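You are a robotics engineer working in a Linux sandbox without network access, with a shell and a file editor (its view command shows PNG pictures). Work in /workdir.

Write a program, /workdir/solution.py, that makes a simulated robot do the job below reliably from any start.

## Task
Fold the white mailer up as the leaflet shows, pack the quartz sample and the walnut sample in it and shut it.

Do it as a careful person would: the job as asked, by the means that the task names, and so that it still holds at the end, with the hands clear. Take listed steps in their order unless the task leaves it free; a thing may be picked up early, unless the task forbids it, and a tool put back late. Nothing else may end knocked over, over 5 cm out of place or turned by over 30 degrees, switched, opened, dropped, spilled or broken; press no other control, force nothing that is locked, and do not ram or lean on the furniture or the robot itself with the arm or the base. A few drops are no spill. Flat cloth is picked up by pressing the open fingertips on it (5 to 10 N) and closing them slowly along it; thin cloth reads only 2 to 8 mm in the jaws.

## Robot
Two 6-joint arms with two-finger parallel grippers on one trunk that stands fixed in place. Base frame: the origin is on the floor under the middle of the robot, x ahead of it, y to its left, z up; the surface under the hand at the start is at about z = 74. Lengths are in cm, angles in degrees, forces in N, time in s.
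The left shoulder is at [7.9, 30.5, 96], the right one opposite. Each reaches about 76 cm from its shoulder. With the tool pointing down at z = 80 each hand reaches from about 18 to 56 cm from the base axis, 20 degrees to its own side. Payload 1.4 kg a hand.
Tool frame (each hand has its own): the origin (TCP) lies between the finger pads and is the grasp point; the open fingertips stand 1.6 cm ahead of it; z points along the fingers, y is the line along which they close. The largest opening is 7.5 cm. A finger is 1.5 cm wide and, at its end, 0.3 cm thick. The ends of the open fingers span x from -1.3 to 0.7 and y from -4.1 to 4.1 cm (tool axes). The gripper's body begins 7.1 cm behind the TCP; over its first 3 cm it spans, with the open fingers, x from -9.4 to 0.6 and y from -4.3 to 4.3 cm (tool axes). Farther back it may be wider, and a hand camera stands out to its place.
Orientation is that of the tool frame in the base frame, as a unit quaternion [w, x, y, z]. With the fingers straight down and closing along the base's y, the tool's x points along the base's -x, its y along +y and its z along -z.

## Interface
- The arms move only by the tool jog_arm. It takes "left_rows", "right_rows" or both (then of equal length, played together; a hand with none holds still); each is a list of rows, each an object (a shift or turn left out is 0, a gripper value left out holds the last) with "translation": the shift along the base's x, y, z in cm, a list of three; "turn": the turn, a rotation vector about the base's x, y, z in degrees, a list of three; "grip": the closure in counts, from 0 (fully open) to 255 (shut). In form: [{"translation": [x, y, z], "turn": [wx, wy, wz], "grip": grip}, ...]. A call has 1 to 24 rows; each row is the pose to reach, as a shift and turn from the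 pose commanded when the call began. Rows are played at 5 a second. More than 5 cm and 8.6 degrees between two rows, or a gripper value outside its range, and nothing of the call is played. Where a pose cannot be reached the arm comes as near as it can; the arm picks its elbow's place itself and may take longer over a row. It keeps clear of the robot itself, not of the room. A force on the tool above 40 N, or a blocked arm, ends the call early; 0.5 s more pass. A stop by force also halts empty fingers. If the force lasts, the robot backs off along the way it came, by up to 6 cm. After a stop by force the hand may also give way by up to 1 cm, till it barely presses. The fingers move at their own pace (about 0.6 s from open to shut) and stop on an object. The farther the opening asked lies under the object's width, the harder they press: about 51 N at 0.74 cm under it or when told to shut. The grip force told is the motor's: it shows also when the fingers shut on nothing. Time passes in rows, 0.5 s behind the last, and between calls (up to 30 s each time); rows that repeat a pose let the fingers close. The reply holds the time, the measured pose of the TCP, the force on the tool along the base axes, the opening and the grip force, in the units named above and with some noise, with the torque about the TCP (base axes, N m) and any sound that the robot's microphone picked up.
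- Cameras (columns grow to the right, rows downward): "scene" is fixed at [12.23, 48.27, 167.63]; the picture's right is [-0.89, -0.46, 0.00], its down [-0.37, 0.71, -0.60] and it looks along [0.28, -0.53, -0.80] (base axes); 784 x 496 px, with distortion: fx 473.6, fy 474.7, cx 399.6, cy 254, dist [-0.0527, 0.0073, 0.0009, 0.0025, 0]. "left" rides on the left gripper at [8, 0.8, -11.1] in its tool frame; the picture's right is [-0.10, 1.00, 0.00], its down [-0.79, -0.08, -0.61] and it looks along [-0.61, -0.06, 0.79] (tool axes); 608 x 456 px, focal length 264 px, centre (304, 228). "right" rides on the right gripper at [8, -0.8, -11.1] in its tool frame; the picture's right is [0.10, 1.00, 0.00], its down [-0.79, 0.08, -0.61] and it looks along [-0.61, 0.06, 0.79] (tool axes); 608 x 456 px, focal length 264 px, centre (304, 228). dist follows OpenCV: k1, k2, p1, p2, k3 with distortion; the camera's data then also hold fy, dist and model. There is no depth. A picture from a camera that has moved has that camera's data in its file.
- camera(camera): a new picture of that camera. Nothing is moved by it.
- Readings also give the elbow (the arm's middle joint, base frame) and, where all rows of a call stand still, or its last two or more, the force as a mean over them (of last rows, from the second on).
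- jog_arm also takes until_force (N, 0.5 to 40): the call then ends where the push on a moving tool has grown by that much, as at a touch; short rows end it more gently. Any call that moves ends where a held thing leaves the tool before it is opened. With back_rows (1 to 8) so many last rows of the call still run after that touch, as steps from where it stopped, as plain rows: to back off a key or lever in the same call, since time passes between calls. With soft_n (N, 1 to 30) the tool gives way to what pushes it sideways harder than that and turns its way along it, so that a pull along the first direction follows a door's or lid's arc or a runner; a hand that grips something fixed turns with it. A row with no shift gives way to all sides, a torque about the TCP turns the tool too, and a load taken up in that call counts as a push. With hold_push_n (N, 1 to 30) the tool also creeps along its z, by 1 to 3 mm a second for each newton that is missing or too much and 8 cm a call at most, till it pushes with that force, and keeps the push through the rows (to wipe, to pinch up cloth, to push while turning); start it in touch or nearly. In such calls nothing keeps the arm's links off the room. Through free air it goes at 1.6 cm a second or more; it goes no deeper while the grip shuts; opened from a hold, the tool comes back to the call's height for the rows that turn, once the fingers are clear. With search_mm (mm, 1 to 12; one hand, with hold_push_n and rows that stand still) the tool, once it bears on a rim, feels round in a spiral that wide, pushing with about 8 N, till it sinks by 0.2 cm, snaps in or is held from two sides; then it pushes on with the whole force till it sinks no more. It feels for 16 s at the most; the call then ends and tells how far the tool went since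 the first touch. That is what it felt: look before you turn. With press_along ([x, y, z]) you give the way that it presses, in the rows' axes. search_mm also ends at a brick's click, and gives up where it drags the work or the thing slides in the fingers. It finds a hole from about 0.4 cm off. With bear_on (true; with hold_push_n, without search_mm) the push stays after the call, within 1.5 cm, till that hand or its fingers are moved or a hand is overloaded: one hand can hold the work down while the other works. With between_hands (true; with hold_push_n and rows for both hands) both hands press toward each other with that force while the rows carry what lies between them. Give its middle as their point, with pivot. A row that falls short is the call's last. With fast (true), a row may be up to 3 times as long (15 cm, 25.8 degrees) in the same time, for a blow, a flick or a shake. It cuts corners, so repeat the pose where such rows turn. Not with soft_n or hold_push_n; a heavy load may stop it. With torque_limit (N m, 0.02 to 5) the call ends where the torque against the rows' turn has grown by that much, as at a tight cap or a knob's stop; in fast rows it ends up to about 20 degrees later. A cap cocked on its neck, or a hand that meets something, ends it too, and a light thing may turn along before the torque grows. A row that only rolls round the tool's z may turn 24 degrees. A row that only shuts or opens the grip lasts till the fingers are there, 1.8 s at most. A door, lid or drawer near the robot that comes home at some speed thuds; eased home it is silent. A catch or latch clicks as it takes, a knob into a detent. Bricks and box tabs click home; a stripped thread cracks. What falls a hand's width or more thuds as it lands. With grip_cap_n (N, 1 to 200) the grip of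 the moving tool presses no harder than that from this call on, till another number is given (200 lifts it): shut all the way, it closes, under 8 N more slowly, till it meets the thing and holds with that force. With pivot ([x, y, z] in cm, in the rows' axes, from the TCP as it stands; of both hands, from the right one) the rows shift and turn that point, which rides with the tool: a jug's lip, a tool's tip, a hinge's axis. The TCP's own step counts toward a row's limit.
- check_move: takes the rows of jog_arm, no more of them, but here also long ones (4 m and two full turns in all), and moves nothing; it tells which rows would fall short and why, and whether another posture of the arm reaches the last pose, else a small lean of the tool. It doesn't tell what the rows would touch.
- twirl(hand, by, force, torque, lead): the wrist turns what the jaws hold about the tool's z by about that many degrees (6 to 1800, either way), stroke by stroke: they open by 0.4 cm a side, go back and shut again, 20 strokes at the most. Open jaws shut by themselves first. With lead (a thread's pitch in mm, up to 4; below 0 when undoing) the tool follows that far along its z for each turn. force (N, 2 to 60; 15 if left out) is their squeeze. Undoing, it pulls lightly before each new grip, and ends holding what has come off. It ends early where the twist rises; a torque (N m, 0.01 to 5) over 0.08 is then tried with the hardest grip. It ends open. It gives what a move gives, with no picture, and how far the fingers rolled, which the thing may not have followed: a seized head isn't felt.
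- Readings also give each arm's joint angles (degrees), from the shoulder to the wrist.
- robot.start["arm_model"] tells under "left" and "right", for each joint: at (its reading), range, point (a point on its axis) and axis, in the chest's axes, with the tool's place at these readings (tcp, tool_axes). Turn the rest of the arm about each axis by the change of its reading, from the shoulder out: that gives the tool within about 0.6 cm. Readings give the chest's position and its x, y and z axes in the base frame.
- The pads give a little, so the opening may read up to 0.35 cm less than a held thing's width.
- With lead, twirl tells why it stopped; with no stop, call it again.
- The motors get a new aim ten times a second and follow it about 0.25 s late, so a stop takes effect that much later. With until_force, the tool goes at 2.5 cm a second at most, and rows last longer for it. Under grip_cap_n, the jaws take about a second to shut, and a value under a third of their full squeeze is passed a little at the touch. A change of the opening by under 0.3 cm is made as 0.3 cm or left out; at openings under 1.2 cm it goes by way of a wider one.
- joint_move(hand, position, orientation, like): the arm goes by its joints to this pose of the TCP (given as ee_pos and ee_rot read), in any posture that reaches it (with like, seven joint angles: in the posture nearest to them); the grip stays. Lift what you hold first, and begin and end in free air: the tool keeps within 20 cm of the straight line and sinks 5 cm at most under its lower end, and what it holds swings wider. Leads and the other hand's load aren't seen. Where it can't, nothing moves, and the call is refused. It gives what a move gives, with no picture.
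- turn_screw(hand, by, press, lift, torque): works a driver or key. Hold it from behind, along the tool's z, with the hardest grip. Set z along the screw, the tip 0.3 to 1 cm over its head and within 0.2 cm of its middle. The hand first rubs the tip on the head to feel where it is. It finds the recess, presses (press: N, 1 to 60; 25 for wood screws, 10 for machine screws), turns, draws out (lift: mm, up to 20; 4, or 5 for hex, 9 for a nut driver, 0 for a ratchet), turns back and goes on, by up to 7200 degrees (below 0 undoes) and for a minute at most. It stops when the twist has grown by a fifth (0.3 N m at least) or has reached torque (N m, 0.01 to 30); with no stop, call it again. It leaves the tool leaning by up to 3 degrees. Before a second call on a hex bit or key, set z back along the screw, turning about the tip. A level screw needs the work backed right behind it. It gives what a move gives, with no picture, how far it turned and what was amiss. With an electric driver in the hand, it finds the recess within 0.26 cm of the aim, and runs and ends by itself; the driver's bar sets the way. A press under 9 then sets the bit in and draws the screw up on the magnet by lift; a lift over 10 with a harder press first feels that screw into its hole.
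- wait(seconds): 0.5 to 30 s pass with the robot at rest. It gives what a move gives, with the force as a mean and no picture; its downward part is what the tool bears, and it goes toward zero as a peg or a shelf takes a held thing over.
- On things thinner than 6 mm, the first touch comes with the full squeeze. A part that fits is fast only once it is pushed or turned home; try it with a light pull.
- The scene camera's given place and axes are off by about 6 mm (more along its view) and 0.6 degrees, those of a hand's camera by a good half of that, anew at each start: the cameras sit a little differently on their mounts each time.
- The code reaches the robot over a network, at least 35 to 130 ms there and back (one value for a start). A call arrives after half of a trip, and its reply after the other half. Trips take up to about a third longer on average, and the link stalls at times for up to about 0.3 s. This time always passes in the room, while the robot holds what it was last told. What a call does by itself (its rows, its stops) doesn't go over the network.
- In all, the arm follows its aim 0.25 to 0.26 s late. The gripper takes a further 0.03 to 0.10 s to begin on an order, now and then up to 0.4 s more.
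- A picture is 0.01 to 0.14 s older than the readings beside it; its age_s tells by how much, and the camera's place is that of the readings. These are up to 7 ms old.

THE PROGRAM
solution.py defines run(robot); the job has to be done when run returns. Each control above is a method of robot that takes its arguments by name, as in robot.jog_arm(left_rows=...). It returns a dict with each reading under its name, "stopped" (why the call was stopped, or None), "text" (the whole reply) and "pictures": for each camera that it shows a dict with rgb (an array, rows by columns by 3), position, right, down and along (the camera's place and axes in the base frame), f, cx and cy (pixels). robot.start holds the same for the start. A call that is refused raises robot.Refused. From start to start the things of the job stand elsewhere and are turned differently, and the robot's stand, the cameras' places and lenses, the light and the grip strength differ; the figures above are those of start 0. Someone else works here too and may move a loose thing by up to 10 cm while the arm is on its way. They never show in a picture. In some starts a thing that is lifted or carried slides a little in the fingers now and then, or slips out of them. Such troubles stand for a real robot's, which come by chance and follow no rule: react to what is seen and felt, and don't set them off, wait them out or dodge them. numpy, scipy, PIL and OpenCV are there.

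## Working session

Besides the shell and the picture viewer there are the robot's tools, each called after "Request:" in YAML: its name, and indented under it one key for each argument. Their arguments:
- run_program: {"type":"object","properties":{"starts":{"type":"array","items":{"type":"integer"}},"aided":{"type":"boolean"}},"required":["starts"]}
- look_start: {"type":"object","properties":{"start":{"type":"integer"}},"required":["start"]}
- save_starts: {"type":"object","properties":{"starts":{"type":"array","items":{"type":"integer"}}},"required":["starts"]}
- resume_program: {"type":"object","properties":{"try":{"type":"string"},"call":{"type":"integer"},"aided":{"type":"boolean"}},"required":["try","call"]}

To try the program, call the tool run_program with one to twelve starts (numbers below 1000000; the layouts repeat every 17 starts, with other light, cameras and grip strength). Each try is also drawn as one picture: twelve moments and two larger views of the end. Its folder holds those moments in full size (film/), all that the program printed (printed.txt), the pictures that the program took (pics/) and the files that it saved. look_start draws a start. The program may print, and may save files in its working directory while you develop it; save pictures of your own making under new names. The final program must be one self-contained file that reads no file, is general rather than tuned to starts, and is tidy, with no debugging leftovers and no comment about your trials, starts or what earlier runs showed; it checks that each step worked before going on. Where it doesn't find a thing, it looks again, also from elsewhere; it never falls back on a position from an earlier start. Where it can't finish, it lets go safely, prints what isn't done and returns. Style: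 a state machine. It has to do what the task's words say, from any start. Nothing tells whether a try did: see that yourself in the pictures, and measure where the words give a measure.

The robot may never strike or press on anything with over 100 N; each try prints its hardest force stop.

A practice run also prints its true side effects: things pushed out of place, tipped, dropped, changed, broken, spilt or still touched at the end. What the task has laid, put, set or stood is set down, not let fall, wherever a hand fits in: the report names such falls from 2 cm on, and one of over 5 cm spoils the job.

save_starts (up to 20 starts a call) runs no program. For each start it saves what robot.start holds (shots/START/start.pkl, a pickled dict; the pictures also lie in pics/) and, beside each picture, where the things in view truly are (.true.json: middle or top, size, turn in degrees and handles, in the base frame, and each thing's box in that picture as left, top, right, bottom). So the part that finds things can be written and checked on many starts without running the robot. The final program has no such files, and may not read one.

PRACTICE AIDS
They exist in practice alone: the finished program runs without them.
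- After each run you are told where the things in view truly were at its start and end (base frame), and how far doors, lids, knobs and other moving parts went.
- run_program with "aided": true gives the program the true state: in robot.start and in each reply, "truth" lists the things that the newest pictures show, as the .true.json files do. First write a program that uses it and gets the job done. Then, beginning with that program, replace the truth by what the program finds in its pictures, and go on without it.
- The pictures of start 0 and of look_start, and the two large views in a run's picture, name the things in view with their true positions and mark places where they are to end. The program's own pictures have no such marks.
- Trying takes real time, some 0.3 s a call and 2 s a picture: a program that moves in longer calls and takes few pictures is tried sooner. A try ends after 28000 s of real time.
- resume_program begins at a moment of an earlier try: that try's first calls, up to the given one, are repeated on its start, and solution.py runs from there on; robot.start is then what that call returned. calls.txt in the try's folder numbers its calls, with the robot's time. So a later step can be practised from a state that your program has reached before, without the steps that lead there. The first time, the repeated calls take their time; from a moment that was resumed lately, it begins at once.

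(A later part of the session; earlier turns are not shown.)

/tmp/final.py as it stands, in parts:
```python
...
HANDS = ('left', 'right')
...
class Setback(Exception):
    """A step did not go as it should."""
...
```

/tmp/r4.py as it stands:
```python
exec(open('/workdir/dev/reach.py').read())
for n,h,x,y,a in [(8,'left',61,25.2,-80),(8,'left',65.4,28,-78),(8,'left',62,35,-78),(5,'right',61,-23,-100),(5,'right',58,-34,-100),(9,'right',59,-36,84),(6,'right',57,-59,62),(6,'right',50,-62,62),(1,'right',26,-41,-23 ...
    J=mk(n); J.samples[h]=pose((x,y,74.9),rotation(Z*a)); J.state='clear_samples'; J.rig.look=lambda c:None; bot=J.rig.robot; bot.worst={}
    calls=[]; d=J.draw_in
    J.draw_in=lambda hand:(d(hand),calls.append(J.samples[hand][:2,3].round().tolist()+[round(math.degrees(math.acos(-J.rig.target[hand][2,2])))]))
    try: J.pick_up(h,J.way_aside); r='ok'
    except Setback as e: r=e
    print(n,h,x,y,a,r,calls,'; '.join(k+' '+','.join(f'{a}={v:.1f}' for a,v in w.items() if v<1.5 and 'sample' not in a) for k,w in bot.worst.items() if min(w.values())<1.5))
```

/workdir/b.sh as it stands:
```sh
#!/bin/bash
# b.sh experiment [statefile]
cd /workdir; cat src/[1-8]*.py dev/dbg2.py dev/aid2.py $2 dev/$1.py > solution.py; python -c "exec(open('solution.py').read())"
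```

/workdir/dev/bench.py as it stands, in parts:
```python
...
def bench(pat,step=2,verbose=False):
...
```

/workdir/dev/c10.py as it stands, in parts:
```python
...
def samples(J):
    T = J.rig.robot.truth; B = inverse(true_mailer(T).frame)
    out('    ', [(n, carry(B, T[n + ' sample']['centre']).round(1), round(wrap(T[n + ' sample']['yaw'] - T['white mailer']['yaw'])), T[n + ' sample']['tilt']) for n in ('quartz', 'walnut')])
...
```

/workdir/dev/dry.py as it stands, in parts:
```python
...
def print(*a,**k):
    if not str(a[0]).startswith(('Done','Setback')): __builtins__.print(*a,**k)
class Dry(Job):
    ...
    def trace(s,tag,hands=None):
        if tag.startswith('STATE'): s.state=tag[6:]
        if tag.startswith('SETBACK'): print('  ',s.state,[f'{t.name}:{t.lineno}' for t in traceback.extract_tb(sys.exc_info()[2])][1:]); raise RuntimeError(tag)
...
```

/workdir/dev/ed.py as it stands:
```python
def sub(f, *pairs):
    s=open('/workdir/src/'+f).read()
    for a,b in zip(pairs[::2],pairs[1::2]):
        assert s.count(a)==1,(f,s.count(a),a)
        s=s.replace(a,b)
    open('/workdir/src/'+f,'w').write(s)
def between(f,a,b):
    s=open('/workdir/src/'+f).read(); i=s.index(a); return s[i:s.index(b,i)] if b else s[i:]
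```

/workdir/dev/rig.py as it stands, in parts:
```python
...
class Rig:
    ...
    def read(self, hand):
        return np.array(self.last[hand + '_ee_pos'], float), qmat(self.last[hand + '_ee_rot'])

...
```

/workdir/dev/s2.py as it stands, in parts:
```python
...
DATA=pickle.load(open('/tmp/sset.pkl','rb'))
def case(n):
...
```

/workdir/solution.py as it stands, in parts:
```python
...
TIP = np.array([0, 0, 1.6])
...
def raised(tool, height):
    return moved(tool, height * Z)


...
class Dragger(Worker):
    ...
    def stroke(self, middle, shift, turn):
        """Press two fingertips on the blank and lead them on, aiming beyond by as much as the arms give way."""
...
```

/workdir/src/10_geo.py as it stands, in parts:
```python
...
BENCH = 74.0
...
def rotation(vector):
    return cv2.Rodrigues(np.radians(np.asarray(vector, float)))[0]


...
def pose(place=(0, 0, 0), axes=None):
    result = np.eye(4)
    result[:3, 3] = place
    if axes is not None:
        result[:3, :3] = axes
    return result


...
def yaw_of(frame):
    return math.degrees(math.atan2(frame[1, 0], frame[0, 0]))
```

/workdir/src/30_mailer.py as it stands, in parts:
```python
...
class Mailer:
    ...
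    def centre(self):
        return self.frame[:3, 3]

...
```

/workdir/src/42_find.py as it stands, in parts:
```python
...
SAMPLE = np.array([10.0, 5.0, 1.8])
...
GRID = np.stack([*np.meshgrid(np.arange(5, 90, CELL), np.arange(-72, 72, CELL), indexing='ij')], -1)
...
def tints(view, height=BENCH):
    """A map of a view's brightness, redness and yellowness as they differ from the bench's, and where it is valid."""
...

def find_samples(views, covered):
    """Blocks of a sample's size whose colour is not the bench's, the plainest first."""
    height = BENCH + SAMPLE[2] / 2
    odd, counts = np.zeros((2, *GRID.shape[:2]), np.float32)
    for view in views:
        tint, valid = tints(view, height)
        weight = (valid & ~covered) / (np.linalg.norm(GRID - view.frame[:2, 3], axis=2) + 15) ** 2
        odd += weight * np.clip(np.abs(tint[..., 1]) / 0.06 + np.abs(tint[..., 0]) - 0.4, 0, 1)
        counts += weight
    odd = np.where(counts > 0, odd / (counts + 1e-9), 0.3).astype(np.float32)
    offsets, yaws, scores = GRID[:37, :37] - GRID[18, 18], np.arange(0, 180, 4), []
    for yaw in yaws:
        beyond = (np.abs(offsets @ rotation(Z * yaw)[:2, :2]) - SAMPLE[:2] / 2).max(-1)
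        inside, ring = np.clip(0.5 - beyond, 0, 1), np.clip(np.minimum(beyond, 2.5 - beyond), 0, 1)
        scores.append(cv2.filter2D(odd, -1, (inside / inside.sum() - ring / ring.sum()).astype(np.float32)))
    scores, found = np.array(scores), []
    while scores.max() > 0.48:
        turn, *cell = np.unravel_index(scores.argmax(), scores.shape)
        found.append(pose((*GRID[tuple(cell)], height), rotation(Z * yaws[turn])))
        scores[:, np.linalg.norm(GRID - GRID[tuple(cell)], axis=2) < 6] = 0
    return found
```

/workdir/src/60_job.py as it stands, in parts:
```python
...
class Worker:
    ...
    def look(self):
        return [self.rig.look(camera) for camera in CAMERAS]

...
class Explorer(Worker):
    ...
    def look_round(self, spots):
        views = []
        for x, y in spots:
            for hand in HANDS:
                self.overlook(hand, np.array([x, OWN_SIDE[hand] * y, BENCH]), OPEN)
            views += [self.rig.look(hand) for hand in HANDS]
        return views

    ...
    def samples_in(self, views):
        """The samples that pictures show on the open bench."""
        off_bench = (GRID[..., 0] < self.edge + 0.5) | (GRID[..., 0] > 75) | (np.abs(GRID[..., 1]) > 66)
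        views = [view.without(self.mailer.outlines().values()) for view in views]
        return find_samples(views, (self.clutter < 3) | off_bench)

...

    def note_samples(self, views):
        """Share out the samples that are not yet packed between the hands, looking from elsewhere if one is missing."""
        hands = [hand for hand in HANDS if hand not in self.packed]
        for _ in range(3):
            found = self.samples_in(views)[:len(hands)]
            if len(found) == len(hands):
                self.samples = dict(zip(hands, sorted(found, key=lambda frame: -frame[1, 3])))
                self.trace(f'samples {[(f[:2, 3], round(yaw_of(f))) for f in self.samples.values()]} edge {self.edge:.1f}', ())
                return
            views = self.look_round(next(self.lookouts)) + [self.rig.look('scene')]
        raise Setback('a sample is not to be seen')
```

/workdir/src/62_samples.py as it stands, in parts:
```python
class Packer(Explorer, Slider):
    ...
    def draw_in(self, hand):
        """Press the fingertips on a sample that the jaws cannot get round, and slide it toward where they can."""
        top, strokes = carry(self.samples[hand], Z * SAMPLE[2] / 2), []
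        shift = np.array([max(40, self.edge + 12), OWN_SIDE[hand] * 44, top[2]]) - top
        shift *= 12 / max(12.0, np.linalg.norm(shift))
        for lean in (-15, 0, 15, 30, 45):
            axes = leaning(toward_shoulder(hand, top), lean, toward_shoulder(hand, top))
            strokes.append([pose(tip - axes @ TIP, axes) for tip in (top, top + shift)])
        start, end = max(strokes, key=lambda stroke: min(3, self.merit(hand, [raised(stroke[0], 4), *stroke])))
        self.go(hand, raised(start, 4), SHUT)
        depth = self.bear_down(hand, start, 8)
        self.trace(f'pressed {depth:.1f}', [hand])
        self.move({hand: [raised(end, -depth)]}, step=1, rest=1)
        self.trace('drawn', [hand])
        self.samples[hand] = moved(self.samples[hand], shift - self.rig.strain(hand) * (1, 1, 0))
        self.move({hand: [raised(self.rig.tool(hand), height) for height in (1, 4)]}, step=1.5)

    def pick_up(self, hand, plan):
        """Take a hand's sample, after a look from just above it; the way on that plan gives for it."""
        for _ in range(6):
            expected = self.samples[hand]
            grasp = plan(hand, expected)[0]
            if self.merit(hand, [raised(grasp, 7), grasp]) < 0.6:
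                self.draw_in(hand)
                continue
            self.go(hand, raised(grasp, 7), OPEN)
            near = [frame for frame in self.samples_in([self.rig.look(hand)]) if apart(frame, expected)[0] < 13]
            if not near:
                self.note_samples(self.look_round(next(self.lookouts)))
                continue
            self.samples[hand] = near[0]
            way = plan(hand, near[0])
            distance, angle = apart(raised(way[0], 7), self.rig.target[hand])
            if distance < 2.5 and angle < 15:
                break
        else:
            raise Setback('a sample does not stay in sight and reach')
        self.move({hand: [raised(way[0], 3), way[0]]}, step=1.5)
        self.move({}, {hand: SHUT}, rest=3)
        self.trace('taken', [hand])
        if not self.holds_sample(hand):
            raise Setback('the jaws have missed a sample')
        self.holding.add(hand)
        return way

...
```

View /workdir/pics/a.png

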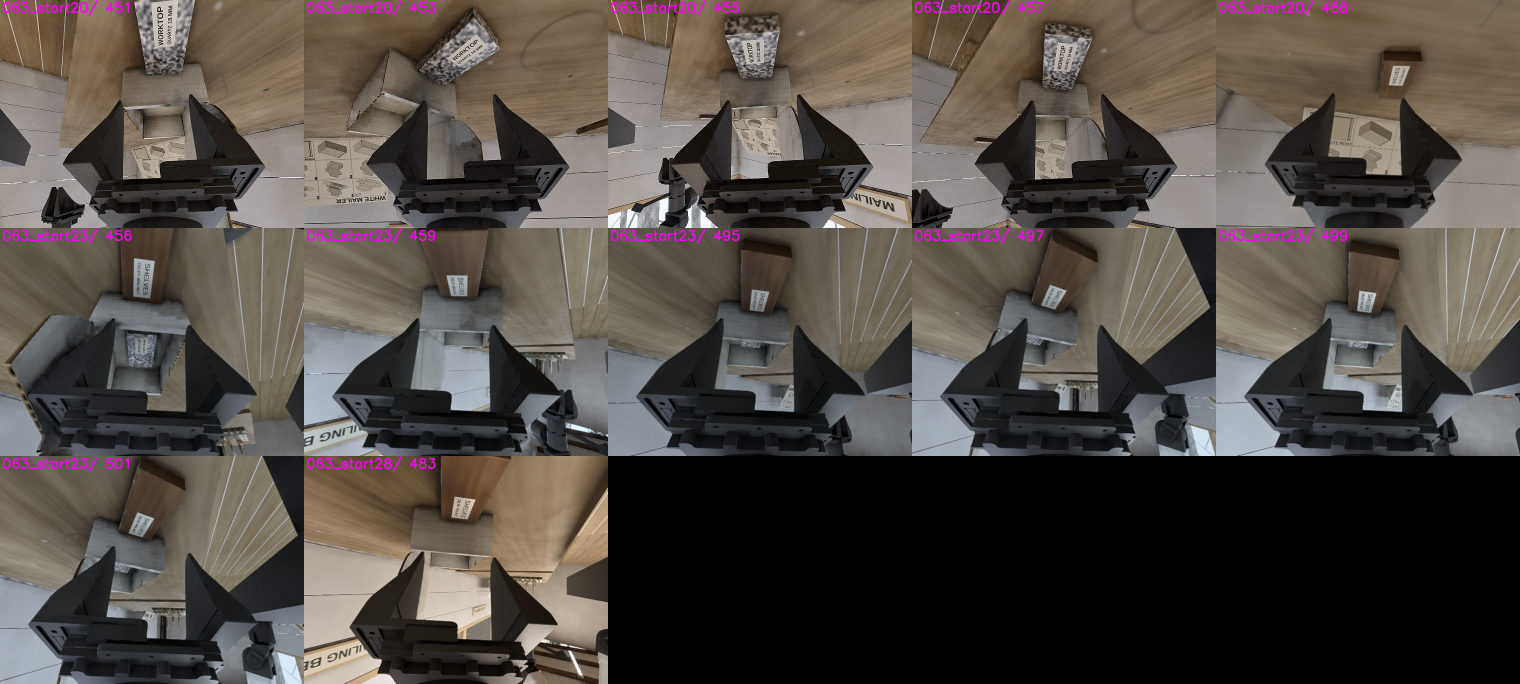

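```bash
cd /workdir; python - <<'E'
import sys; sys.path.insert(0,'dev')
from ed import *
sub('42_find.py',between('42_find.py','def find_samples',None).rstrip('\n'),'''def find_samples(views, covered):
    """Blocks of a sample's size whose colour is not the bench's, each with how plainly it lies on bare bench."""
    def outside(offsets, yaw):
        return (np.abs(offsets @ rotation(Z * yaw)[:2, :2]) - SAMPLE[:2] / 2).max(-1)
    height = BENCH + SAMPLE[2] / 2
    odd, counts = np.zeros((2, *GRID.shape[:2]), np.float32)
    for view in views:
        tint, valid = tints(view, height)
        weight = (valid & ~covered) / (np.linalg.norm(GRID - view.frame[:2, 3], axis=2) + 15) ** 2
        odd += weight * np.clip(np.abs(tint[..., 1]) / 0.06 + np.abs(tint[..., 0]) - 0.4, 0, 1)
        counts += weight
    odd = np.where(counts > 0, odd / (counts + 1e-9), 0.3).astype(np.float32)
    yaws, scores = np.arange(0, 180, 4), []
    for yaw in yaws:
        beyond = outside(GRID[:37, :37] - GRID[18, 18], yaw)
        inside, ring = np.clip(0.5 - beyond, 0, 1), np.clip(np.minimum(beyond, 2.5 - beyond), 0, 1)
        scores.append(cv2.filter2D(odd, -1, (inside / inside.sum() - ring / ring.sum()).astype(np.float32)))
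    scores, found = np.array(scores), []
    while scores.max() > 0.48:
        turn, *cell = np.unravel_index(scores.argmax(), scores.shape)
        offsets = GRID - GRID[tuple(cell)]
        beyond = outside(offsets, yaws[turn])
        plainness = odd[beyond < 0].mean() - 2 * odd[(beyond > 1.2) & (beyond < 3.5)].mean()
        found.append((plainness, pose((*GRID[tuple(cell)], height), rotation(Z * yaws[turn]))))
        scores[:, np.linalg.norm(offsets, axis=2) < 6] = 0
    return found''')
sub('60_job.py',between('60_job.py','    def note_samples',None).rstrip('\n'),'''    def note_samples(self, views):
        """Give each hand the plainest sample on its side of the mailer, looking from elsewhere while one is in doubt."""
        plainest = {hand: 0.25 for hand in HANDS if hand not in self.packed}
        for attempt in range(3):
            if attempt:
                views = self.look_round(next(self.lookouts)) + [self.rig.look('scene')]
            for plainness, frame in self.samples_in(views):
                hand = 'left' if frame[1, 3] > self.mailer.centre[1] else 'right'
                self.trace(f'*candidate {frame[:2, 3]} {yaw_of(frame):.0f} {plainness:.2f} edge {self.edge:.1f}', ())
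                if plainness > plainest.get(hand, np.inf):
                    plainest[hand], self.samples[hand] = plainness, frame
            if min(plainest.values()) > 0.5:
                return
        if min(plainest.values()) == 0.25:
            raise Setback('a sample is not to be seen')''')
sub('62_samples.py',"near = [frame for frame in self.samples_in(","near = [frame for _, frame in self.samples_in(")
E
sed -i 's/def samples_in(s,views): return .*/def samples_in(s,views): return [(1,f) for f in (s.samples.values() if s.which is None else [s.samples[s.which]])]/' dev/dry.py
cat > /tmp/t5.py <<'E'
exec(open('/workdir/dev/s2.py').read())
for n in sorted(DATA):
    J,V,T=case(n); txt=''
    for p,f in J.samples_in(V[:5]):
        e=[np.linalg.norm(f[:2,3]-t[:2]) for t in T]; txt+=f' | {p:.2f} '+('qw'[np.argmin(e)] if min(e)<4 else f'X{f[:2,3]}')
    print(n,txt)
E
python /tmp/t5.py
```

```text
1  | 0.89 w | 0.81 q | 0.40 X[72.5 58]
5  | 0.95 q | 0.64 w
6  | 0.69 q | 0.65 w | 0.37 X[70 63] | 0.29 X[45 63] | 0.33 X[30.5 63.5]
9  | 0.91 q | 0.76 w
10  | 0.76 w | 0.72 q
12  | 0.63 q | 0.83 w
13  | 0.78 w | 0.79 q
17  | 0.77 w | 0.89 q
18  | 0.92 w | 0.84 q | 0.30 X[40.5 59.5] | 0.26 X[25 58] | 0.15 X[34.5 60] | 0.19 X[47 60]
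19  | 0.75 q | 0.73 w
20  | 0.90 w | 0.75 q
22  | 0.95 q | 0.62 w
23  | 0.86 q | 0.62 w
24  | 0.82 q | 0.85 w
25  | 0.89 w | 0.81 q | 0.23 X[72 -28] | 0.26 X[70.5 62.5]
26  | 0.86 w | 0.67 q
28  | 0.79 q | 0.85 w
29  | 0.92 w | 0.63 q
30  | 0.89 w | 0.77 q | 0.13 X[34.5 61]
36  | 0.86 q | 0.79 w
1028  | 0.92 w | 0.77 q | 0.25 X[69.5 62] | 0.22 X[72 -28]
```

```bash
cd /workdir; python - <<'E'
import sys; sys.path.insert(0,'dev')
from ed import *
sub('62_samples.py','''            strokes.append([pose(tip - axes @ TIP, axes) for tip in (top, top + shift)])
        start, end = max(strokes, key=lambda stroke: min(3, self.merit(hand, [raised(stroke[0], 4), *stroke])))
''','''            start, end = (pose(tip - axes @ TIP, axes) for tip in (top, top + shift))
            strokes.append((min(3, self.merit(hand, [raised(start, 4), start, end])), start, end))
        merit, start, end = max(strokes, key=lambda stroke: stroke[0])
        if merit < 0.3:
            raise Setback('a sample lies out of reach')
''')
E
python /tmp/r4.py | cut -c1-150
cat > /tmp/s.txt <<'E'
MAXSB=4
UNTIL='drag_blank'
E
./b.sh c18 /tmp/s.txt
```

```text
8 left 61 25.2 -80 ok [[52.0, 33.0, 30]] 
8 left 65.4 28 -78 ok [[55.0, 34.0, 30]] 
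8 left 62 35 -78 ok [[51.0, 40.0, 30]] 
5 right 61 -23 -100 ok [[53.0, -31.0, 45]] 
5 right 58 -34 -100 ok [[48.0, -40.0, 45]] 
9 right 59 -36 84 ok [[48.0, -41.0, 30]] 
6 right 57 -59 62 ok [[48.0, -51.0, 30]] 
6 right 50 -62 62 ok [[44.0, -52.0, 30]] 
1 right 26 -41 -23 ok [] 
2 right 30 -40 180 ok [] 
5 left 69 19 -80 ok [[60.0, 27.0, 45]] 
10 right 24 -36 0 ok [] 
```

Request:
run_program:
  starts: [6,205,210,217,218,219,220,221,224,225,228,231]
  aided: true

```text
start 6: the program ran to its end; ended at 140 s after 77 calls; force stops 0; side effects: none; picture: runs/067_start6/film.png
truly, at the start (base frame, cm): white mailer middle [40.3, -5.1, 74.1], turned -121.0 degrees; quartz sample middle [36.6, 18.6, 74.9], turned -48.0 degrees; white mailer inside top [40.6, -5.3, 74.3], turned -121.0 degrees; walnut sample middle [50.0, -51.8, 74.9], turned 62.0 degrees; white mailer right wall top middle [31.7, -19.2, 74.1], turned to 0.0 degrees (shut 90.0, open 0.0); white mailer right outer wall middle [33.5, -16.2, 74.1], turned to -0.0 degrees (shut 90.0, open 0.0); white mailer right inner wall middle [29.9, -22.1, 74.1], turned to 0.0 degrees (shut 90.0, open 0.0); white mailer right back ear middle [41.4, -19.9, 74.1], turned to 0.0 degrees (shut 90.0, open 0.0); white mailer right front ear middle [26.6, -10.8, 74.1], turned to -0.0 degrees (shut 90.0, open 0.0); white mailer right lid wing middle [49.5, -23.6, 74.1], turned to 0.0 degrees (shut 90.0, open 0.0); white mailer back wall middle [47.8, -9.7, 74.1], turned to -0.0 degrees (shut 90.0, open 0.0); white mailer front wall middle [32.8, -0.5, 74.1], turned to 0.0 degrees (shut 90.0, open 0.0); white mailer lid middle [55.2, -14.2, 74.1], turned to -0.0 degrees (shut 90.0, open 0.0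); white mailer tuck flap middle [62.2, -18.5, 74.1], turned to -0.0 degrees (shut 90.0, open 0.0); white mailer left back ear middle [53.9, 0.6, 74.1], turned to 0.0 degrees (shut 90.0, open 0.0); white mailer left outer wall middle [47.0, 6.0, 74.1], turned to -0.0 degrees (shut 90.0, open 0.0)
truly, at the end (base frame, cm): white mailer middle [40.3, -5.1, 74.1], turned -121.0 degrees; quartz sample middle [50.4, 49.7, 74.9], turned 2.0 degrees; white mailer inside top [40.6, -5.3, 74.3], turned -121.0 degrees; walnut sample middle [50.0, -51.8, 74.9], turned 62.0 degrees; white mailer right inner wall middle [29.9, -22.1, 74.1], turned to 0.0 degrees (shut 90.0, open 0.0); white mailer right wall top middle [31.7, -19.2, 74.1], turned to 0.0 degrees (shut 90.0, open 0.0); white mailer right back ear middle [41.4, -19.9, 74.1], turned to 0.0 degrees (shut 90.0, open 0.0); white mailer right outer wall middle [33.5, -16.2, 74.1], turned to -0.0 degrees (shut 90.0, open 0.0); white mailer right lid wing middle [49.5, -23.6, 74.1], turned to 0.0 degrees (shut 90.0, open 0.0); white mailer left inner wall middle [50.6, 11.9, 74.1], turned to 0.0 degrees (shut 90.0, open 0.0); white mailer right front ear middle [26.6, -10.8, 74.1], turned to -0.0 degrees (shut 90.0, open 0.0); white mailer left wall top middle [48.8, 9.0, 74.1], turned to 0.0 degrees (shut 90.0, open 0.0); white mailer left front ear middle [39.1, 9.6, 74.1], turned to -0.0 degrees (shut 90.0, open 0.0); white mailer left outer wall middle [47.0, 6.0, 74.1], turned to -0.0 degrees (shut 90.0, open 0.0)
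truly, parts that move: white mailer right wall top turns from 90 (shut) to 0 (open) degrees: 0 at the start, 0 to 0 on the way, 0 at the end; white mailer right outer wall turns from 90 (shut) to 0 (open) degrees: -0 at the start, -0 to -0 on the way, -0 at the end; white mailer right inner wall turns from 90 (shut) to 0 (open) degrees: 0 at the start, 0 to 0 on the way, 0 at the end; white mailer right back ear turns from 90 (shut) to 0 (open) degrees: 0 at the start, 0 to 0 on the way, 0 at the end; white mailer right front ear turns from 90 (shut) to 0 (open) degrees: -0 at the start, -0 to -0 on the way, -0 at the end; white mailer right lid wing turns from 90 (shut) to 0 (open) degrees: 0 at the start, 0 to 0 on the way, 0 at the end; white mailer back wall turns from 90 (shut) to 0 (open) degrees: -0 at the start, -0 to -0 on the way, -0 at the end; white mailer front wall turns from 90 (shut) to 0 (open) degrees: 0 at the start, 0 to 0 on the way, 0 at the end

start 205: the program ran to its end; ended at 150 s after 79 calls; force stops 0; side effects: none; picture: runs/067_start205/film.png
truly, at the start (base frame, cm): white mailer middle [41.5, -7.7, 74.1], turned -74.0 degrees; quartz sample middle [37.2, 21.2, 74.9], turned 24.0 degrees; white mailer inside top [41.9, -7.6, 74.3], turned -74.0 degrees; walnut sample middle [33.5, -48.5, 74.9], turned -23.0 degrees; white mailer left front ear middle [29.9, 1.5, 74.1], turned to -0.0 degrees (shut 90.0, open 0.0); white mailer left outer wall middle [38.0, 4.8, 74.1], turned to -0.0 degrees (shut 90.0, open 0.0); white mailer left wall top middle [37.1, 8.2, 74.1], turned to 0.0 degrees (shut 90.0, open 0.0); white mailer right front ear middle [36.4, -21.6, 74.1], turned to -0.0 degrees (shut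 90.0, open 0.0); white mailer right inner wall middle [46.9, -26.9, 74.1], turned to 0.0 degrees (shut 90.0, open 0.0); white mailer left inner wall middle [36.2, 11.5, 74.1], turned to 0.0 degrees (shut 90.0, open 0.0); white mailer right wall top middle [45.9, -23.6, 74.1], turned to 0.0 degrees (shut 90.0, open 0.0); white mailer front wall middle [33.1, -10.1, 74.1], turned to 0.0 degrees (shut 90.0, open 0.0); white mailer right outer wall middle [45.0, -20.2, 74.1], turned to -0.0 degrees (shut 90.0, open 0.0); white mailer left back ear middle [46.6, 6.2, 74.1], turned to 0.0 degrees (shut 90.0, open 0.0); white mailer right back ear middle [53.1, -16.9, 74.1], turned to 0.0 degrees (shut 90.0, open 0.0); white mailer back wall middle [50.0, -5.3, 74.1], turned to -0.0 degrees (shut 90.0, open 0.0)
truly, at the end (base frame, cm): white mailer middle [41.5, -7.7, 74.1], turned -74.0 degrees; quartz sample middle [44.6, 50.0, 74.9], turned 1.0 degrees; walnut sample middle [33.5, -48.5, 74.9], turned -23.0 degrees; white mailer right front ear middle [36.4, -21.6, 74.1], turned to -0.0 degrees (shut 90.0, open 0.0); white mailer right inner wall middle [46.9, -26.9, 74.1], turned to 0.0 degrees (shut 90.0, open 0.0); white mailer right wall top middle [45.9, -23.6, 74.1], turned to 0.0 degrees (shut 90.0, open 0.0); white mailer right outer wall middle [45.0, -20.2, 74.1], turned to -0.0 degrees (shut 90.0, open 0.0); white mailer front wall middle [33.1, -10.1, 74.1], turned to 0.0 degrees (shut 90.0, open 0.0); white mailer right back ear middle [53.1, -16.9, 74.1], turned to 0.0 degrees (shut 90.0, open 0.0); mailer leaflet middle [68.9, -46.0, 87.3], turned -79.0 degrees; white mailer left lid wing middle [55.4, 7.6, 74.1], turned to 0.0 degrees (shut 90.0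, open 0.0)
truly, parts that move: white mailer left front ear turns from 90 (shut) to 0 (open) degrees: -0 at the start, -0 to -0 on the way, -0 at the end; white mailer left outer wall turns from 90 (shut) to 0 (open) degrees: -0 at the start, -0 to -0 on the way, -0 at the end; white mailer left wall top turns from 90 (shut) to 0 (open) degrees: 0 at the start, 0 to 0 on the way, 0 at the end; white mailer right front ear turns from 90 (shut) to 0 (open) degrees: -0 at the start, -0 to -0 on the way, -0 at the end; white mailer right inner wall turns from 90 (shut) to 0 (open) degrees: 0 at the start, 0 to 0 on the way, 0 at the end; white mailer left inner wall turns from 90 (shut) to 0 (open) degrees: 0 at the start, 0 to 0 on the way, 0 at the end; white mailer right wall top turns from 90 (shut) to 0 (open) degrees: 0 at the start, 0 to 0 on the way, 0 at the end; white mailer front wall turns from 90 (shut) to 0 (open) degrees: 0 at the start, 0 to 0 on the way, 0 at the end

start 210: the program ran to its end; ended at 143 s after 77 calls; force stops 0; side effects: none; picture: runs/067_start210/film.png
truly, at the start (base frame, cm): white mailer middle [40.3, -5.1, 74.1], turned -121.0 degrees; quartz sample middle [36.6, 18.6, 74.9], turned -48.0 degrees; white mailer inside top [40.6, -5.3, 74.3], turned -121.0 degrees; walnut sample middle [50.0, -51.8, 74.9], turned 62.0 degrees; white mailer left front ear middle [39.1, 9.6, 74.1], turned to -0.0 degrees (shut 90.0, open 0.0); white mailer right inner wall middle [29.9, -22.1, 74.1], turned to 0.0 degrees (shut 90.0, open 0.0); white mailer left inner wall middle [50.6, 11.9, 74.1], turned to 0.0 degrees (shut 90.0, open 0.0); white mailer left wall top middle [48.8, 9.0, 74.1], turned to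 0.0 degrees (shut 90.0, open 0.0); white mailer right wall top middle [31.7, -19.2, 74.1], turned to 0.0 degrees (shut 90.0, open 0.0); white mailer left outer wall middle [47.0, 6.0, 74.1], turned to -0.0 degrees (shut 90.0, open 0.0)
truly, at the end (base frame, cm): white mailer middle [40.3, -5.1, 74.1], turned -121.0 degrees; quartz sample middle [50.1, 49.7, 74.9], turned 0.0 degrees; white mailer inside top [40.6, -5.3, 74.3], turned -121.0 degrees; walnut sample middle [50.0, -51.8, 74.9], turned 62.0 degrees; white mailer right inner wall middle [29.9, -22.1, 74.1], turned to 0.0 degrees (shut 90.0, open 0.0); white mailer right wall top middle [31.7, -19.2, 74.1], turned to 0.0 degrees (shut 90.0, open 0.0); white mailer right back ear middle [41.4, -19.9, 74.1], turned to 0.0 degrees (shut 90.0, open 0.0); white mailer right outer wall middle [33.5, -16.2, 74.1], turned to -0.0 degrees (shut 90.0, open 0.0); white mailer right lid wing middle [49.5, -23.6, 74.1], turned to 0.0 degrees (shut 90.0, open 0.0); white mailer right front ear middle [26.6, -10.8, 74.1], turned to -0.0 degrees (shut 90.0, open 0.0); white mailer left inner wall middle [50.6, 11.9, 74.1], turned to 0.0 degrees (shut 90.0, open 0.0); white mailer left wall top middle [48.8, 9.0, 74.1], turned to 0.0 degrees (shut 90.0, open 0.0); white mailer left front ear middle [39.1, 9.6, 74.1], turned to -0.0 degrees (shut 90.0, open 0.0); white mailer left outer wall middle [47.0, 6.0, 74.1], turned to -0.0 degrees (shut 90.0, open 0.0)
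truly, parts that move: white mailer left front ear turns from 90 (shut) to 0 (open) degrees: -0 at the start, -0 to -0 on the way, -0 at the end; white mailer right inner wall turns from 90 (shut) to 0 (open) degrees: 0 at the start, 0 to 0 on the way, 0 at the end; white mailer left inner wall turns from 90 (shut) to 0 (open) degrees: 0 at the start, 0 to 0 on the way, 0 at the end; white mailer left wall top turns from 90 (shut) to 0 (open) degrees: 0 at the start, 0 to 0 on the way, 0 at the end; white mailer right wall top turns from 90 (shut) to 0 (open) degrees: 0 at the start, 0 to 0 on the way, 0 at the end; white mailer left outer wall turns from 90 (shut) to 0 (open) degrees: -0 at the start, -0 to -0 on the way, -0 at the end; white mailer right lid wing turns from 90 (shut) to 0 (open) degrees: 0 at the start, 0 to 0 on the way, 0 at the end; white mailer right back ear turns from 90 (shut) to 0 (open) degrees: 0 at the start, 0 to 0 on the way, 0 at the end

start 217: the program ran to its end; ended at 151 s after 79 calls; force stops 0; side effects: none; picture: runs/067_start217/film.png
truly, at the start (base frame, cm): white mailer middle [44.3, -20.5, 74.1], turned -60.0 degrees; quartz sample middle [48.6, 5.9, 74.9], turned -73.0 degrees; white mailer inside top [44.7, -20.3, 74.3], turned -60.0 degrees; walnut sample middle [42.7, -53.8, 74.9], turned -155.0 degrees; white mailer left inner wall middle [34.5, -3.2, 74.1], turned to 0.0 degrees (shut 90.0, open 0.0); white mailer front wall middle [36.7, -24.8, 74.1], turned to 0.0 degrees (shut 90.0, open 0.0)
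truly, at the end (base frame, cm): white mailer middle [44.3, -20.5, 74.1], turned -60.0 degrees; quartz sample middle [37.4, 50.0, 74.9], turned -1.0 degrees; white mailer inside top [44.7, -20.3, 74.3], turned -60.0 degrees; walnut sample middle [42.7, -53.8, 74.9], turned -155.0 degrees; white mailer right front ear middle [42.8, -35.2, 74.1], turned to -0.0 degrees (shut 90.0, open 0.0); white mailer front wall middle [36.7, -24.8, 74.1], turned to 0.0 degrees (shut 90.0, open 0.0); white mailer right outer wall middle [50.8, -31.7, 74.1], turned to -0.0 degrees (shut 90.0, open 0.0); white mailer right wall top middle [52.5, -34.8, 74.1], turned to 0.0 degrees (shut 90.0, open 0.0); white mailer right inner wall middle [54.2, -37.7, 74.1], turned to 0.0 degrees (shut 90.0, open 0.0); white mailer left front ear middle [30.9, -14.3, 74.1], turned to -0.0 degrees (shut 90.0, open 0.0); white mailer right back ear middle [57.8, -26.6, 74.1], turned to 0.0 degrees (shut 90.0, open 0.0); white mailer left outer wall middle [37.9, -9.2, 74.1], turned to -0.0 degrees (shut 90.0, open 0.0); white mailer back wall middle [52.0, -16.1, 74.1], turned to -0.0 degrees (shut 90.0, open 0.0); white mailer left wall top middle [36.2, -6.1, 74.1], turned to 0.0 degrees (shut 90.0, open 0.0)
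truly, parts that move: white mailer left inner wall turns from 90 (shut) to 0 (open) degrees: 0 at the start, 0 to 0 on the way, 0 at the end; white mailer front wall turns from 90 (shut) to 0 (open) degrees: 0 at the start, 0 to 0 on the way, 0 at the end; white mailer right inner wall turns from 90 (shut) to 0 (open) degrees: 0 at the start, 0 to 0 on the way, 0 at the end; white mailer right wall top turns from 90 (shut) to 0 (open) degrees: 0 at the start, 0 to 0 on the way, 0 at the end; white mailer right outer wall turns from 90 (shut) to 0 (open) degrees: -0 at the start, -0 to -0 on the way, -0 at the end; white mailer right back ear turns from 90 (shut) to 0 (open) degrees: 0 at the start, 0 to 0 on the way, 0 at the end; white mailer left front ear turns from 90 (shut) to 0 (open) degrees: -0 at the start, -0 to -0 on the way, -0 at the end; white mailer back wall turns from 90 (shut) to 0 (open) degrees: -0 at the start, -0 to -0 on the way, -0 at the end

start 218: the program ran to its end; ended at 165 s after 85 calls; force stops 0; side effects: none; picture: runs/067_start218/film.png
truly, at the start (base frame, cm): white mailer middle [39.6, -15.0, 74.1], turned -40.0 degrees; quartz sample middle [34.7, 11.8, 74.9], turned -13.0 degrees; white mailer inside top [39.9, -14.7, 74.3], turned -40.0 degrees; walnut sample middle [31.5, -42.5, 74.9], turned -55.0 degrees; white mailer left inner wall middle [24.3, -2.3, 74.1], turned to 0.0 degrees (shut 90.0, open 0.0); white mailer left wall top middle [26.9, -4.5, 74.1], turned to 0.0 degrees (shut 90.0, open 0.0); white mailer left outer wall middle [29.6, -6.7, 74.1], turned to -0.0 degrees (shut 90.0, open 0.0); white mailer left back ear middle [35.9, -0.7, 74.1], turned to 0.0 degrees (shut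 90.0, open 0.0); white mailer left front ear middle [24.9, -14.0, 74.1], turned to -0.0 degrees (shut 90.0, open 0.0); white mailer left lid wing middle [42.3, 5.5, 74.1], turned to 0.0 degrees (shut 90.0, open 0.0); white mailer back wall middle [45.3, -8.2, 74.1], turned to -0.0 degrees (shut 90.0, open 0.0); white mailer front wall middle [34.0, -21.8, 74.1], turned to 0.0 degrees (shut 90.0, open 0.0); white mailer right front ear middle [43.3, -29.3, 74.1], turned to -0.0 degrees (shut 90.0, open 0.0); white mailer lid middle [50.8, -1.6, 74.1], turned to -0.0 degrees (shut 90.0, open 0.0); white mailer right outer wall middle [49.6, -23.3, 74.1], turned to -0.0 degrees (shut 90.0, open 0.0); white mailer right wall top middle [52.3, -25.5, 74.1], turned to 0.0 degrees (shut 90.0, open 0.0)
truly, at the end (base frame, cm): white mailer middle [39.6, -15.0, 74.1], turned -40.0 degrees; quartz sample middle [44.8, 50.1, 74.9], turned -1.0 degrees; white mailer inside top [39.9, -14.7, 74.3], turned -40.0 degrees; walnut sample middle [30.2, -49.7, 74.9], turned 1.0 degrees; white mailer right front ear middle [43.3, -29.3, 74.1], turned to -0.0 degrees (shut 90.0, open 0.0); white mailer front wall middle [34.0, -21.8, 74.1], turned to 0.0 degrees (shut 90.0, open 0.0); white mailer right wall top middle [52.3, -25.5, 74.1], turned to 0.0 degrees (shut 90.0, open 0.0); white mailer right outer wall middle [49.6, -23.3, 74.1], turned to -0.0 degrees (shut 90.0, open 0.0); white mailer right inner wall middle [55.0, -27.7, 74.1], turned to 0.0 degrees (shut 90.0, open 0.0); white mailer left front ear middle [24.9, -14.0, 74.1], turned to -0.0 degrees (shut 90.0, open 0.0); white mailer right back ear middle [54.4, -16.0, 74.1], turned to 0.0 degrees (shut 90.0, open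 0.0); mailer leaflet middle [74.0, -49.8, 87.3], turned -104.0 degrees; white mailer left outer wall middle [29.6, -6.7, 74.1], turned to -0.0 degrees (shut 90.0, open 0.0); white mailer back wall middle [45.3, -8.2, 74.1], turned to -0.0 degrees (shut 90.0, open 0.0)
truly, parts that move: white mailer left inner wall turns from 90 (shut) to 0 (open) degrees: 0 at the start, 0 to 0 on the way, 0 at the end; white mailer left wall top turns from 90 (shut) to 0 (open) degrees: 0 at the start, 0 to 0 on the way, 0 at the end; white mailer left outer wall turns from 90 (shut) to 0 (open) degrees: -0 at the start, -0 to -0 on the way, -0 at the end; white mailer left back ear turns from 90 (shut) to 0 (open) degrees: 0 at the start, 0 to 0 on the way, 0 at the end; white mailer left front ear turns from 90 (shut) to 0 (open) degrees: -0 at the start, -0 to -0 on the way, -0 at the end; white mailer left lid wing turns from 90 (shut) to 0 (open) degrees: 0 at the start, 0 to 0 on the way, 0 at the end; white mailer back wall turns from 90 (shut) to 0 (open) degrees: -0 at the start, -0 to -0 on the way, -0 at the end; white mailer front wall turns from 90 (shut) to 0 (open) degrees: 0 at the start, 0 to 0 on the way, 0 at the end

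start 219: the program ran to its end; ended at 186 s after 90 calls; force stops 0; side effects: none; picture: runs/067_start219/film.png
truly, at the start (base frame, cm): white mailer middle [44.5, -3.3, 74.1], turned -92.0 degrees; quartz sample middle [50.2, 36.2, 74.9], turned -170.0 degrees; white mailer inside top [44.9, -3.3, 74.3], turned -92.0 degrees; walnut sample middle [46.2, -32.1, 74.9], turned -80.0 degrees; white mailer right front ear middle [35.3, -14.9, 74.1], turned to -0.0 degrees (shut 90.0, open 0.0); white mailer left front ear middle [36.3, 9.1, 74.1], turned to -0.0 degrees (shut 90.0, open 0.0); white mailer left inner wall middle [45.3, 16.6, 74.1], turned to 0.0 degrees (shut 90.0, open 0.0); white mailer left wall top middle [45.2, 13.2, 74.1], turned to 0.0 degrees (shut 90.0, open 0.0); white mailer left outer wall middle [45.0, 9.7, 74.1], turned to -0.0 degrees (shut 90.0, open 0.0); white mailer front wall middle [35.7, -2.9, 74.1], turned to 0.0 degrees (shut 90.0, open 0.0); white mailer right outer wall middle [43.9, -16.3, 74.1], turned to -0.0 degrees (shut 90.0, open 0.0); white mailer right wall top middle [43.8, -19.7, 74.1], turned to 0.0 degrees (shut 90.0, open 0.0); white mailer right inner wall middle [43.6, -23.2, 74.1], turned to 0.0 degrees (shut 90.0, open 0.0); white mailer left back ear middle [53.6, 8.4, 74.1], turned to 0.0 degrees (shut 90.0, open 0.0); white mailer right back ear middle [52.6, -15.6, 74.1], turned to 0.0 degrees (shut 90.0, open 0.0); white mailer back wall middle [53.3, -3.6, 74.1], turned to -0.0 degrees (shut 90.0, open 0.0)
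truly, at the end (base frame, cm): white mailer middle [44.5, -3.3, 74.1], turned -92.0 degrees; quartz sample middle [49.4, 50.1, 74.9], turned 180.0 degrees; white mailer inside top [44.9, -3.3, 74.3], turned -92.0 degrees; walnut sample middle [32.0, -49.9, 74.9], turned 0.0 degrees; white mailer right inner wall middle [43.6, -23.2, 74.1], turned to 0.0 degrees (shut 90.0, open 0.0); white mailer right wall top middle [43.8, -19.7, 74.1], turned to 0.0 degrees (shut 90.0, open 0.0); white mailer left inner wall middle [45.3, 16.6, 74.1], turned to 0.0 degrees (shut 90.0, open 0.0); white mailer right front ear middle [35.3, -14.9, 74.1], turned to -0.0 degrees (shut 90.0, open 0.0); white mailer right outer wall middle [43.9, -16.3, 74.1], turned to -0.0 degrees (shut 90.0, open 0.0); white mailer left wall top middle [45.2, 13.2, 74.1], turned to 0.0 degrees (shut 90.0, open 0.0); white mailer right back ear middle [52.6, -15.6, 74.1], turned to 0.0 degrees (shut 90.0, open 0.0); white mailer left outer wall middle [45.0, 9.7, 74.1], turned to -0.0 degrees (shut 90.0, open 0.0); mailer leaflet middle [74.7, -41.1, 87.3], turned -105.0 degrees; white mailer left front ear middle [36.3, 9.1, 74.1], turned to -0.0 degrees (shut 90.0, open 0.0)
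truly, parts that move: white mailer right front ear turns from 90 (shut) to 0 (open) degrees: -0 at the start, -0 to -0 on the way, -0 at the end; white mailer left front ear turns from 90 (shut) to 0 (open) degrees: -0 at the start, -0 to -0 on the way, -0 at the end; white mailer left inner wall turns from 90 (shut) to 0 (open) degrees: 0 at the start, 0 to 0 on the way, 0 at the end; white mailer left wall top turns from 90 (shut) to 0 (open) degrees: 0 at the start, 0 to 0 on the way, 0 at the end; white mailer left outer wall turns from 90 (shut) to 0 (open) degrees: -0 at the start, -0 to -0 on the way, -0 at the end; white mailer front wall turns from 90 (shut) to 0 (open) degrees: 0 at the start, 0 to 0 on the way, 0 at the end; white mailer right outer wall turns from 90 (shut) to 0 (open) degrees: -0 at the start, -0 to -0 on the way, -0 at the end; white mailer right wall top turns from 90 (shut) to 0 (open) degrees: 0 at the start, 0 to 0 on the way, 0 at the end

start 220: the program ran to its end; ended at 158 s after 85 calls; force stops 0; side effects: none; picture: runs/067_start220/film.png
truly, at the start (base frame, cm): white mailer middle [49.9, -3.8, 74.1], turned 6.0 degrees; quartz sample middle [33.2, 24.8, 74.9], turned -59.0 degrees; white mailer inside top [49.9, -3.4, 74.3], turned 6.0 degrees; walnut sample middle [42.0, -31.1, 74.9], turned 116.0 degrees; white mailer left lid wing middle [37.0, 12.4, 74.1], turned to 0.0 degrees (shut 90.0, open 0.0); white mailer left back ear middle [37.0, 3.5, 74.1], turned to 0.0 degrees (shut 90.0, open 0.0); white mailer left inner wall middle [30.1, -6.0, 74.1], turned to 0.0 degrees (shut 90.0, open 0.0); white mailer left wall top middle [33.5, -5.6, 74.1], turned to 0.0 degrees (shut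 90.0, open 0.0); white mailer left outer wall middle [37.0, -5.2, 74.1], turned to -0.0 degrees (shut 90.0, open 0.0); white mailer lid middle [48.0, 13.6, 74.1], turned to -0.0 degrees (shut 90.0, open 0.0); white mailer back wall middle [48.9, 5.0, 74.1], turned to -0.0 degrees (shut 90.0, open 0.0); white mailer tuck flap middle [47.1, 21.8, 74.1], turned to -0.0 degrees (shut 90.0, open 0.0); white mailer left front ear middle [39.0, -13.7, 74.1], turned to -0.0 degrees (shut 90.0, open 0.0); white mailer front wall middle [50.9, -12.5, 74.1], turned to 0.0 degrees (shut 90.0, open 0.0); white mailer right lid wing middle [58.9, 14.8, 74.1], turned to 0.0 degrees (shut 90.0, open 0.0); white mailer right back ear middle [60.9, 6.2, 74.1], turned to 0.0 degrees (shut 90.0, open 0.0)
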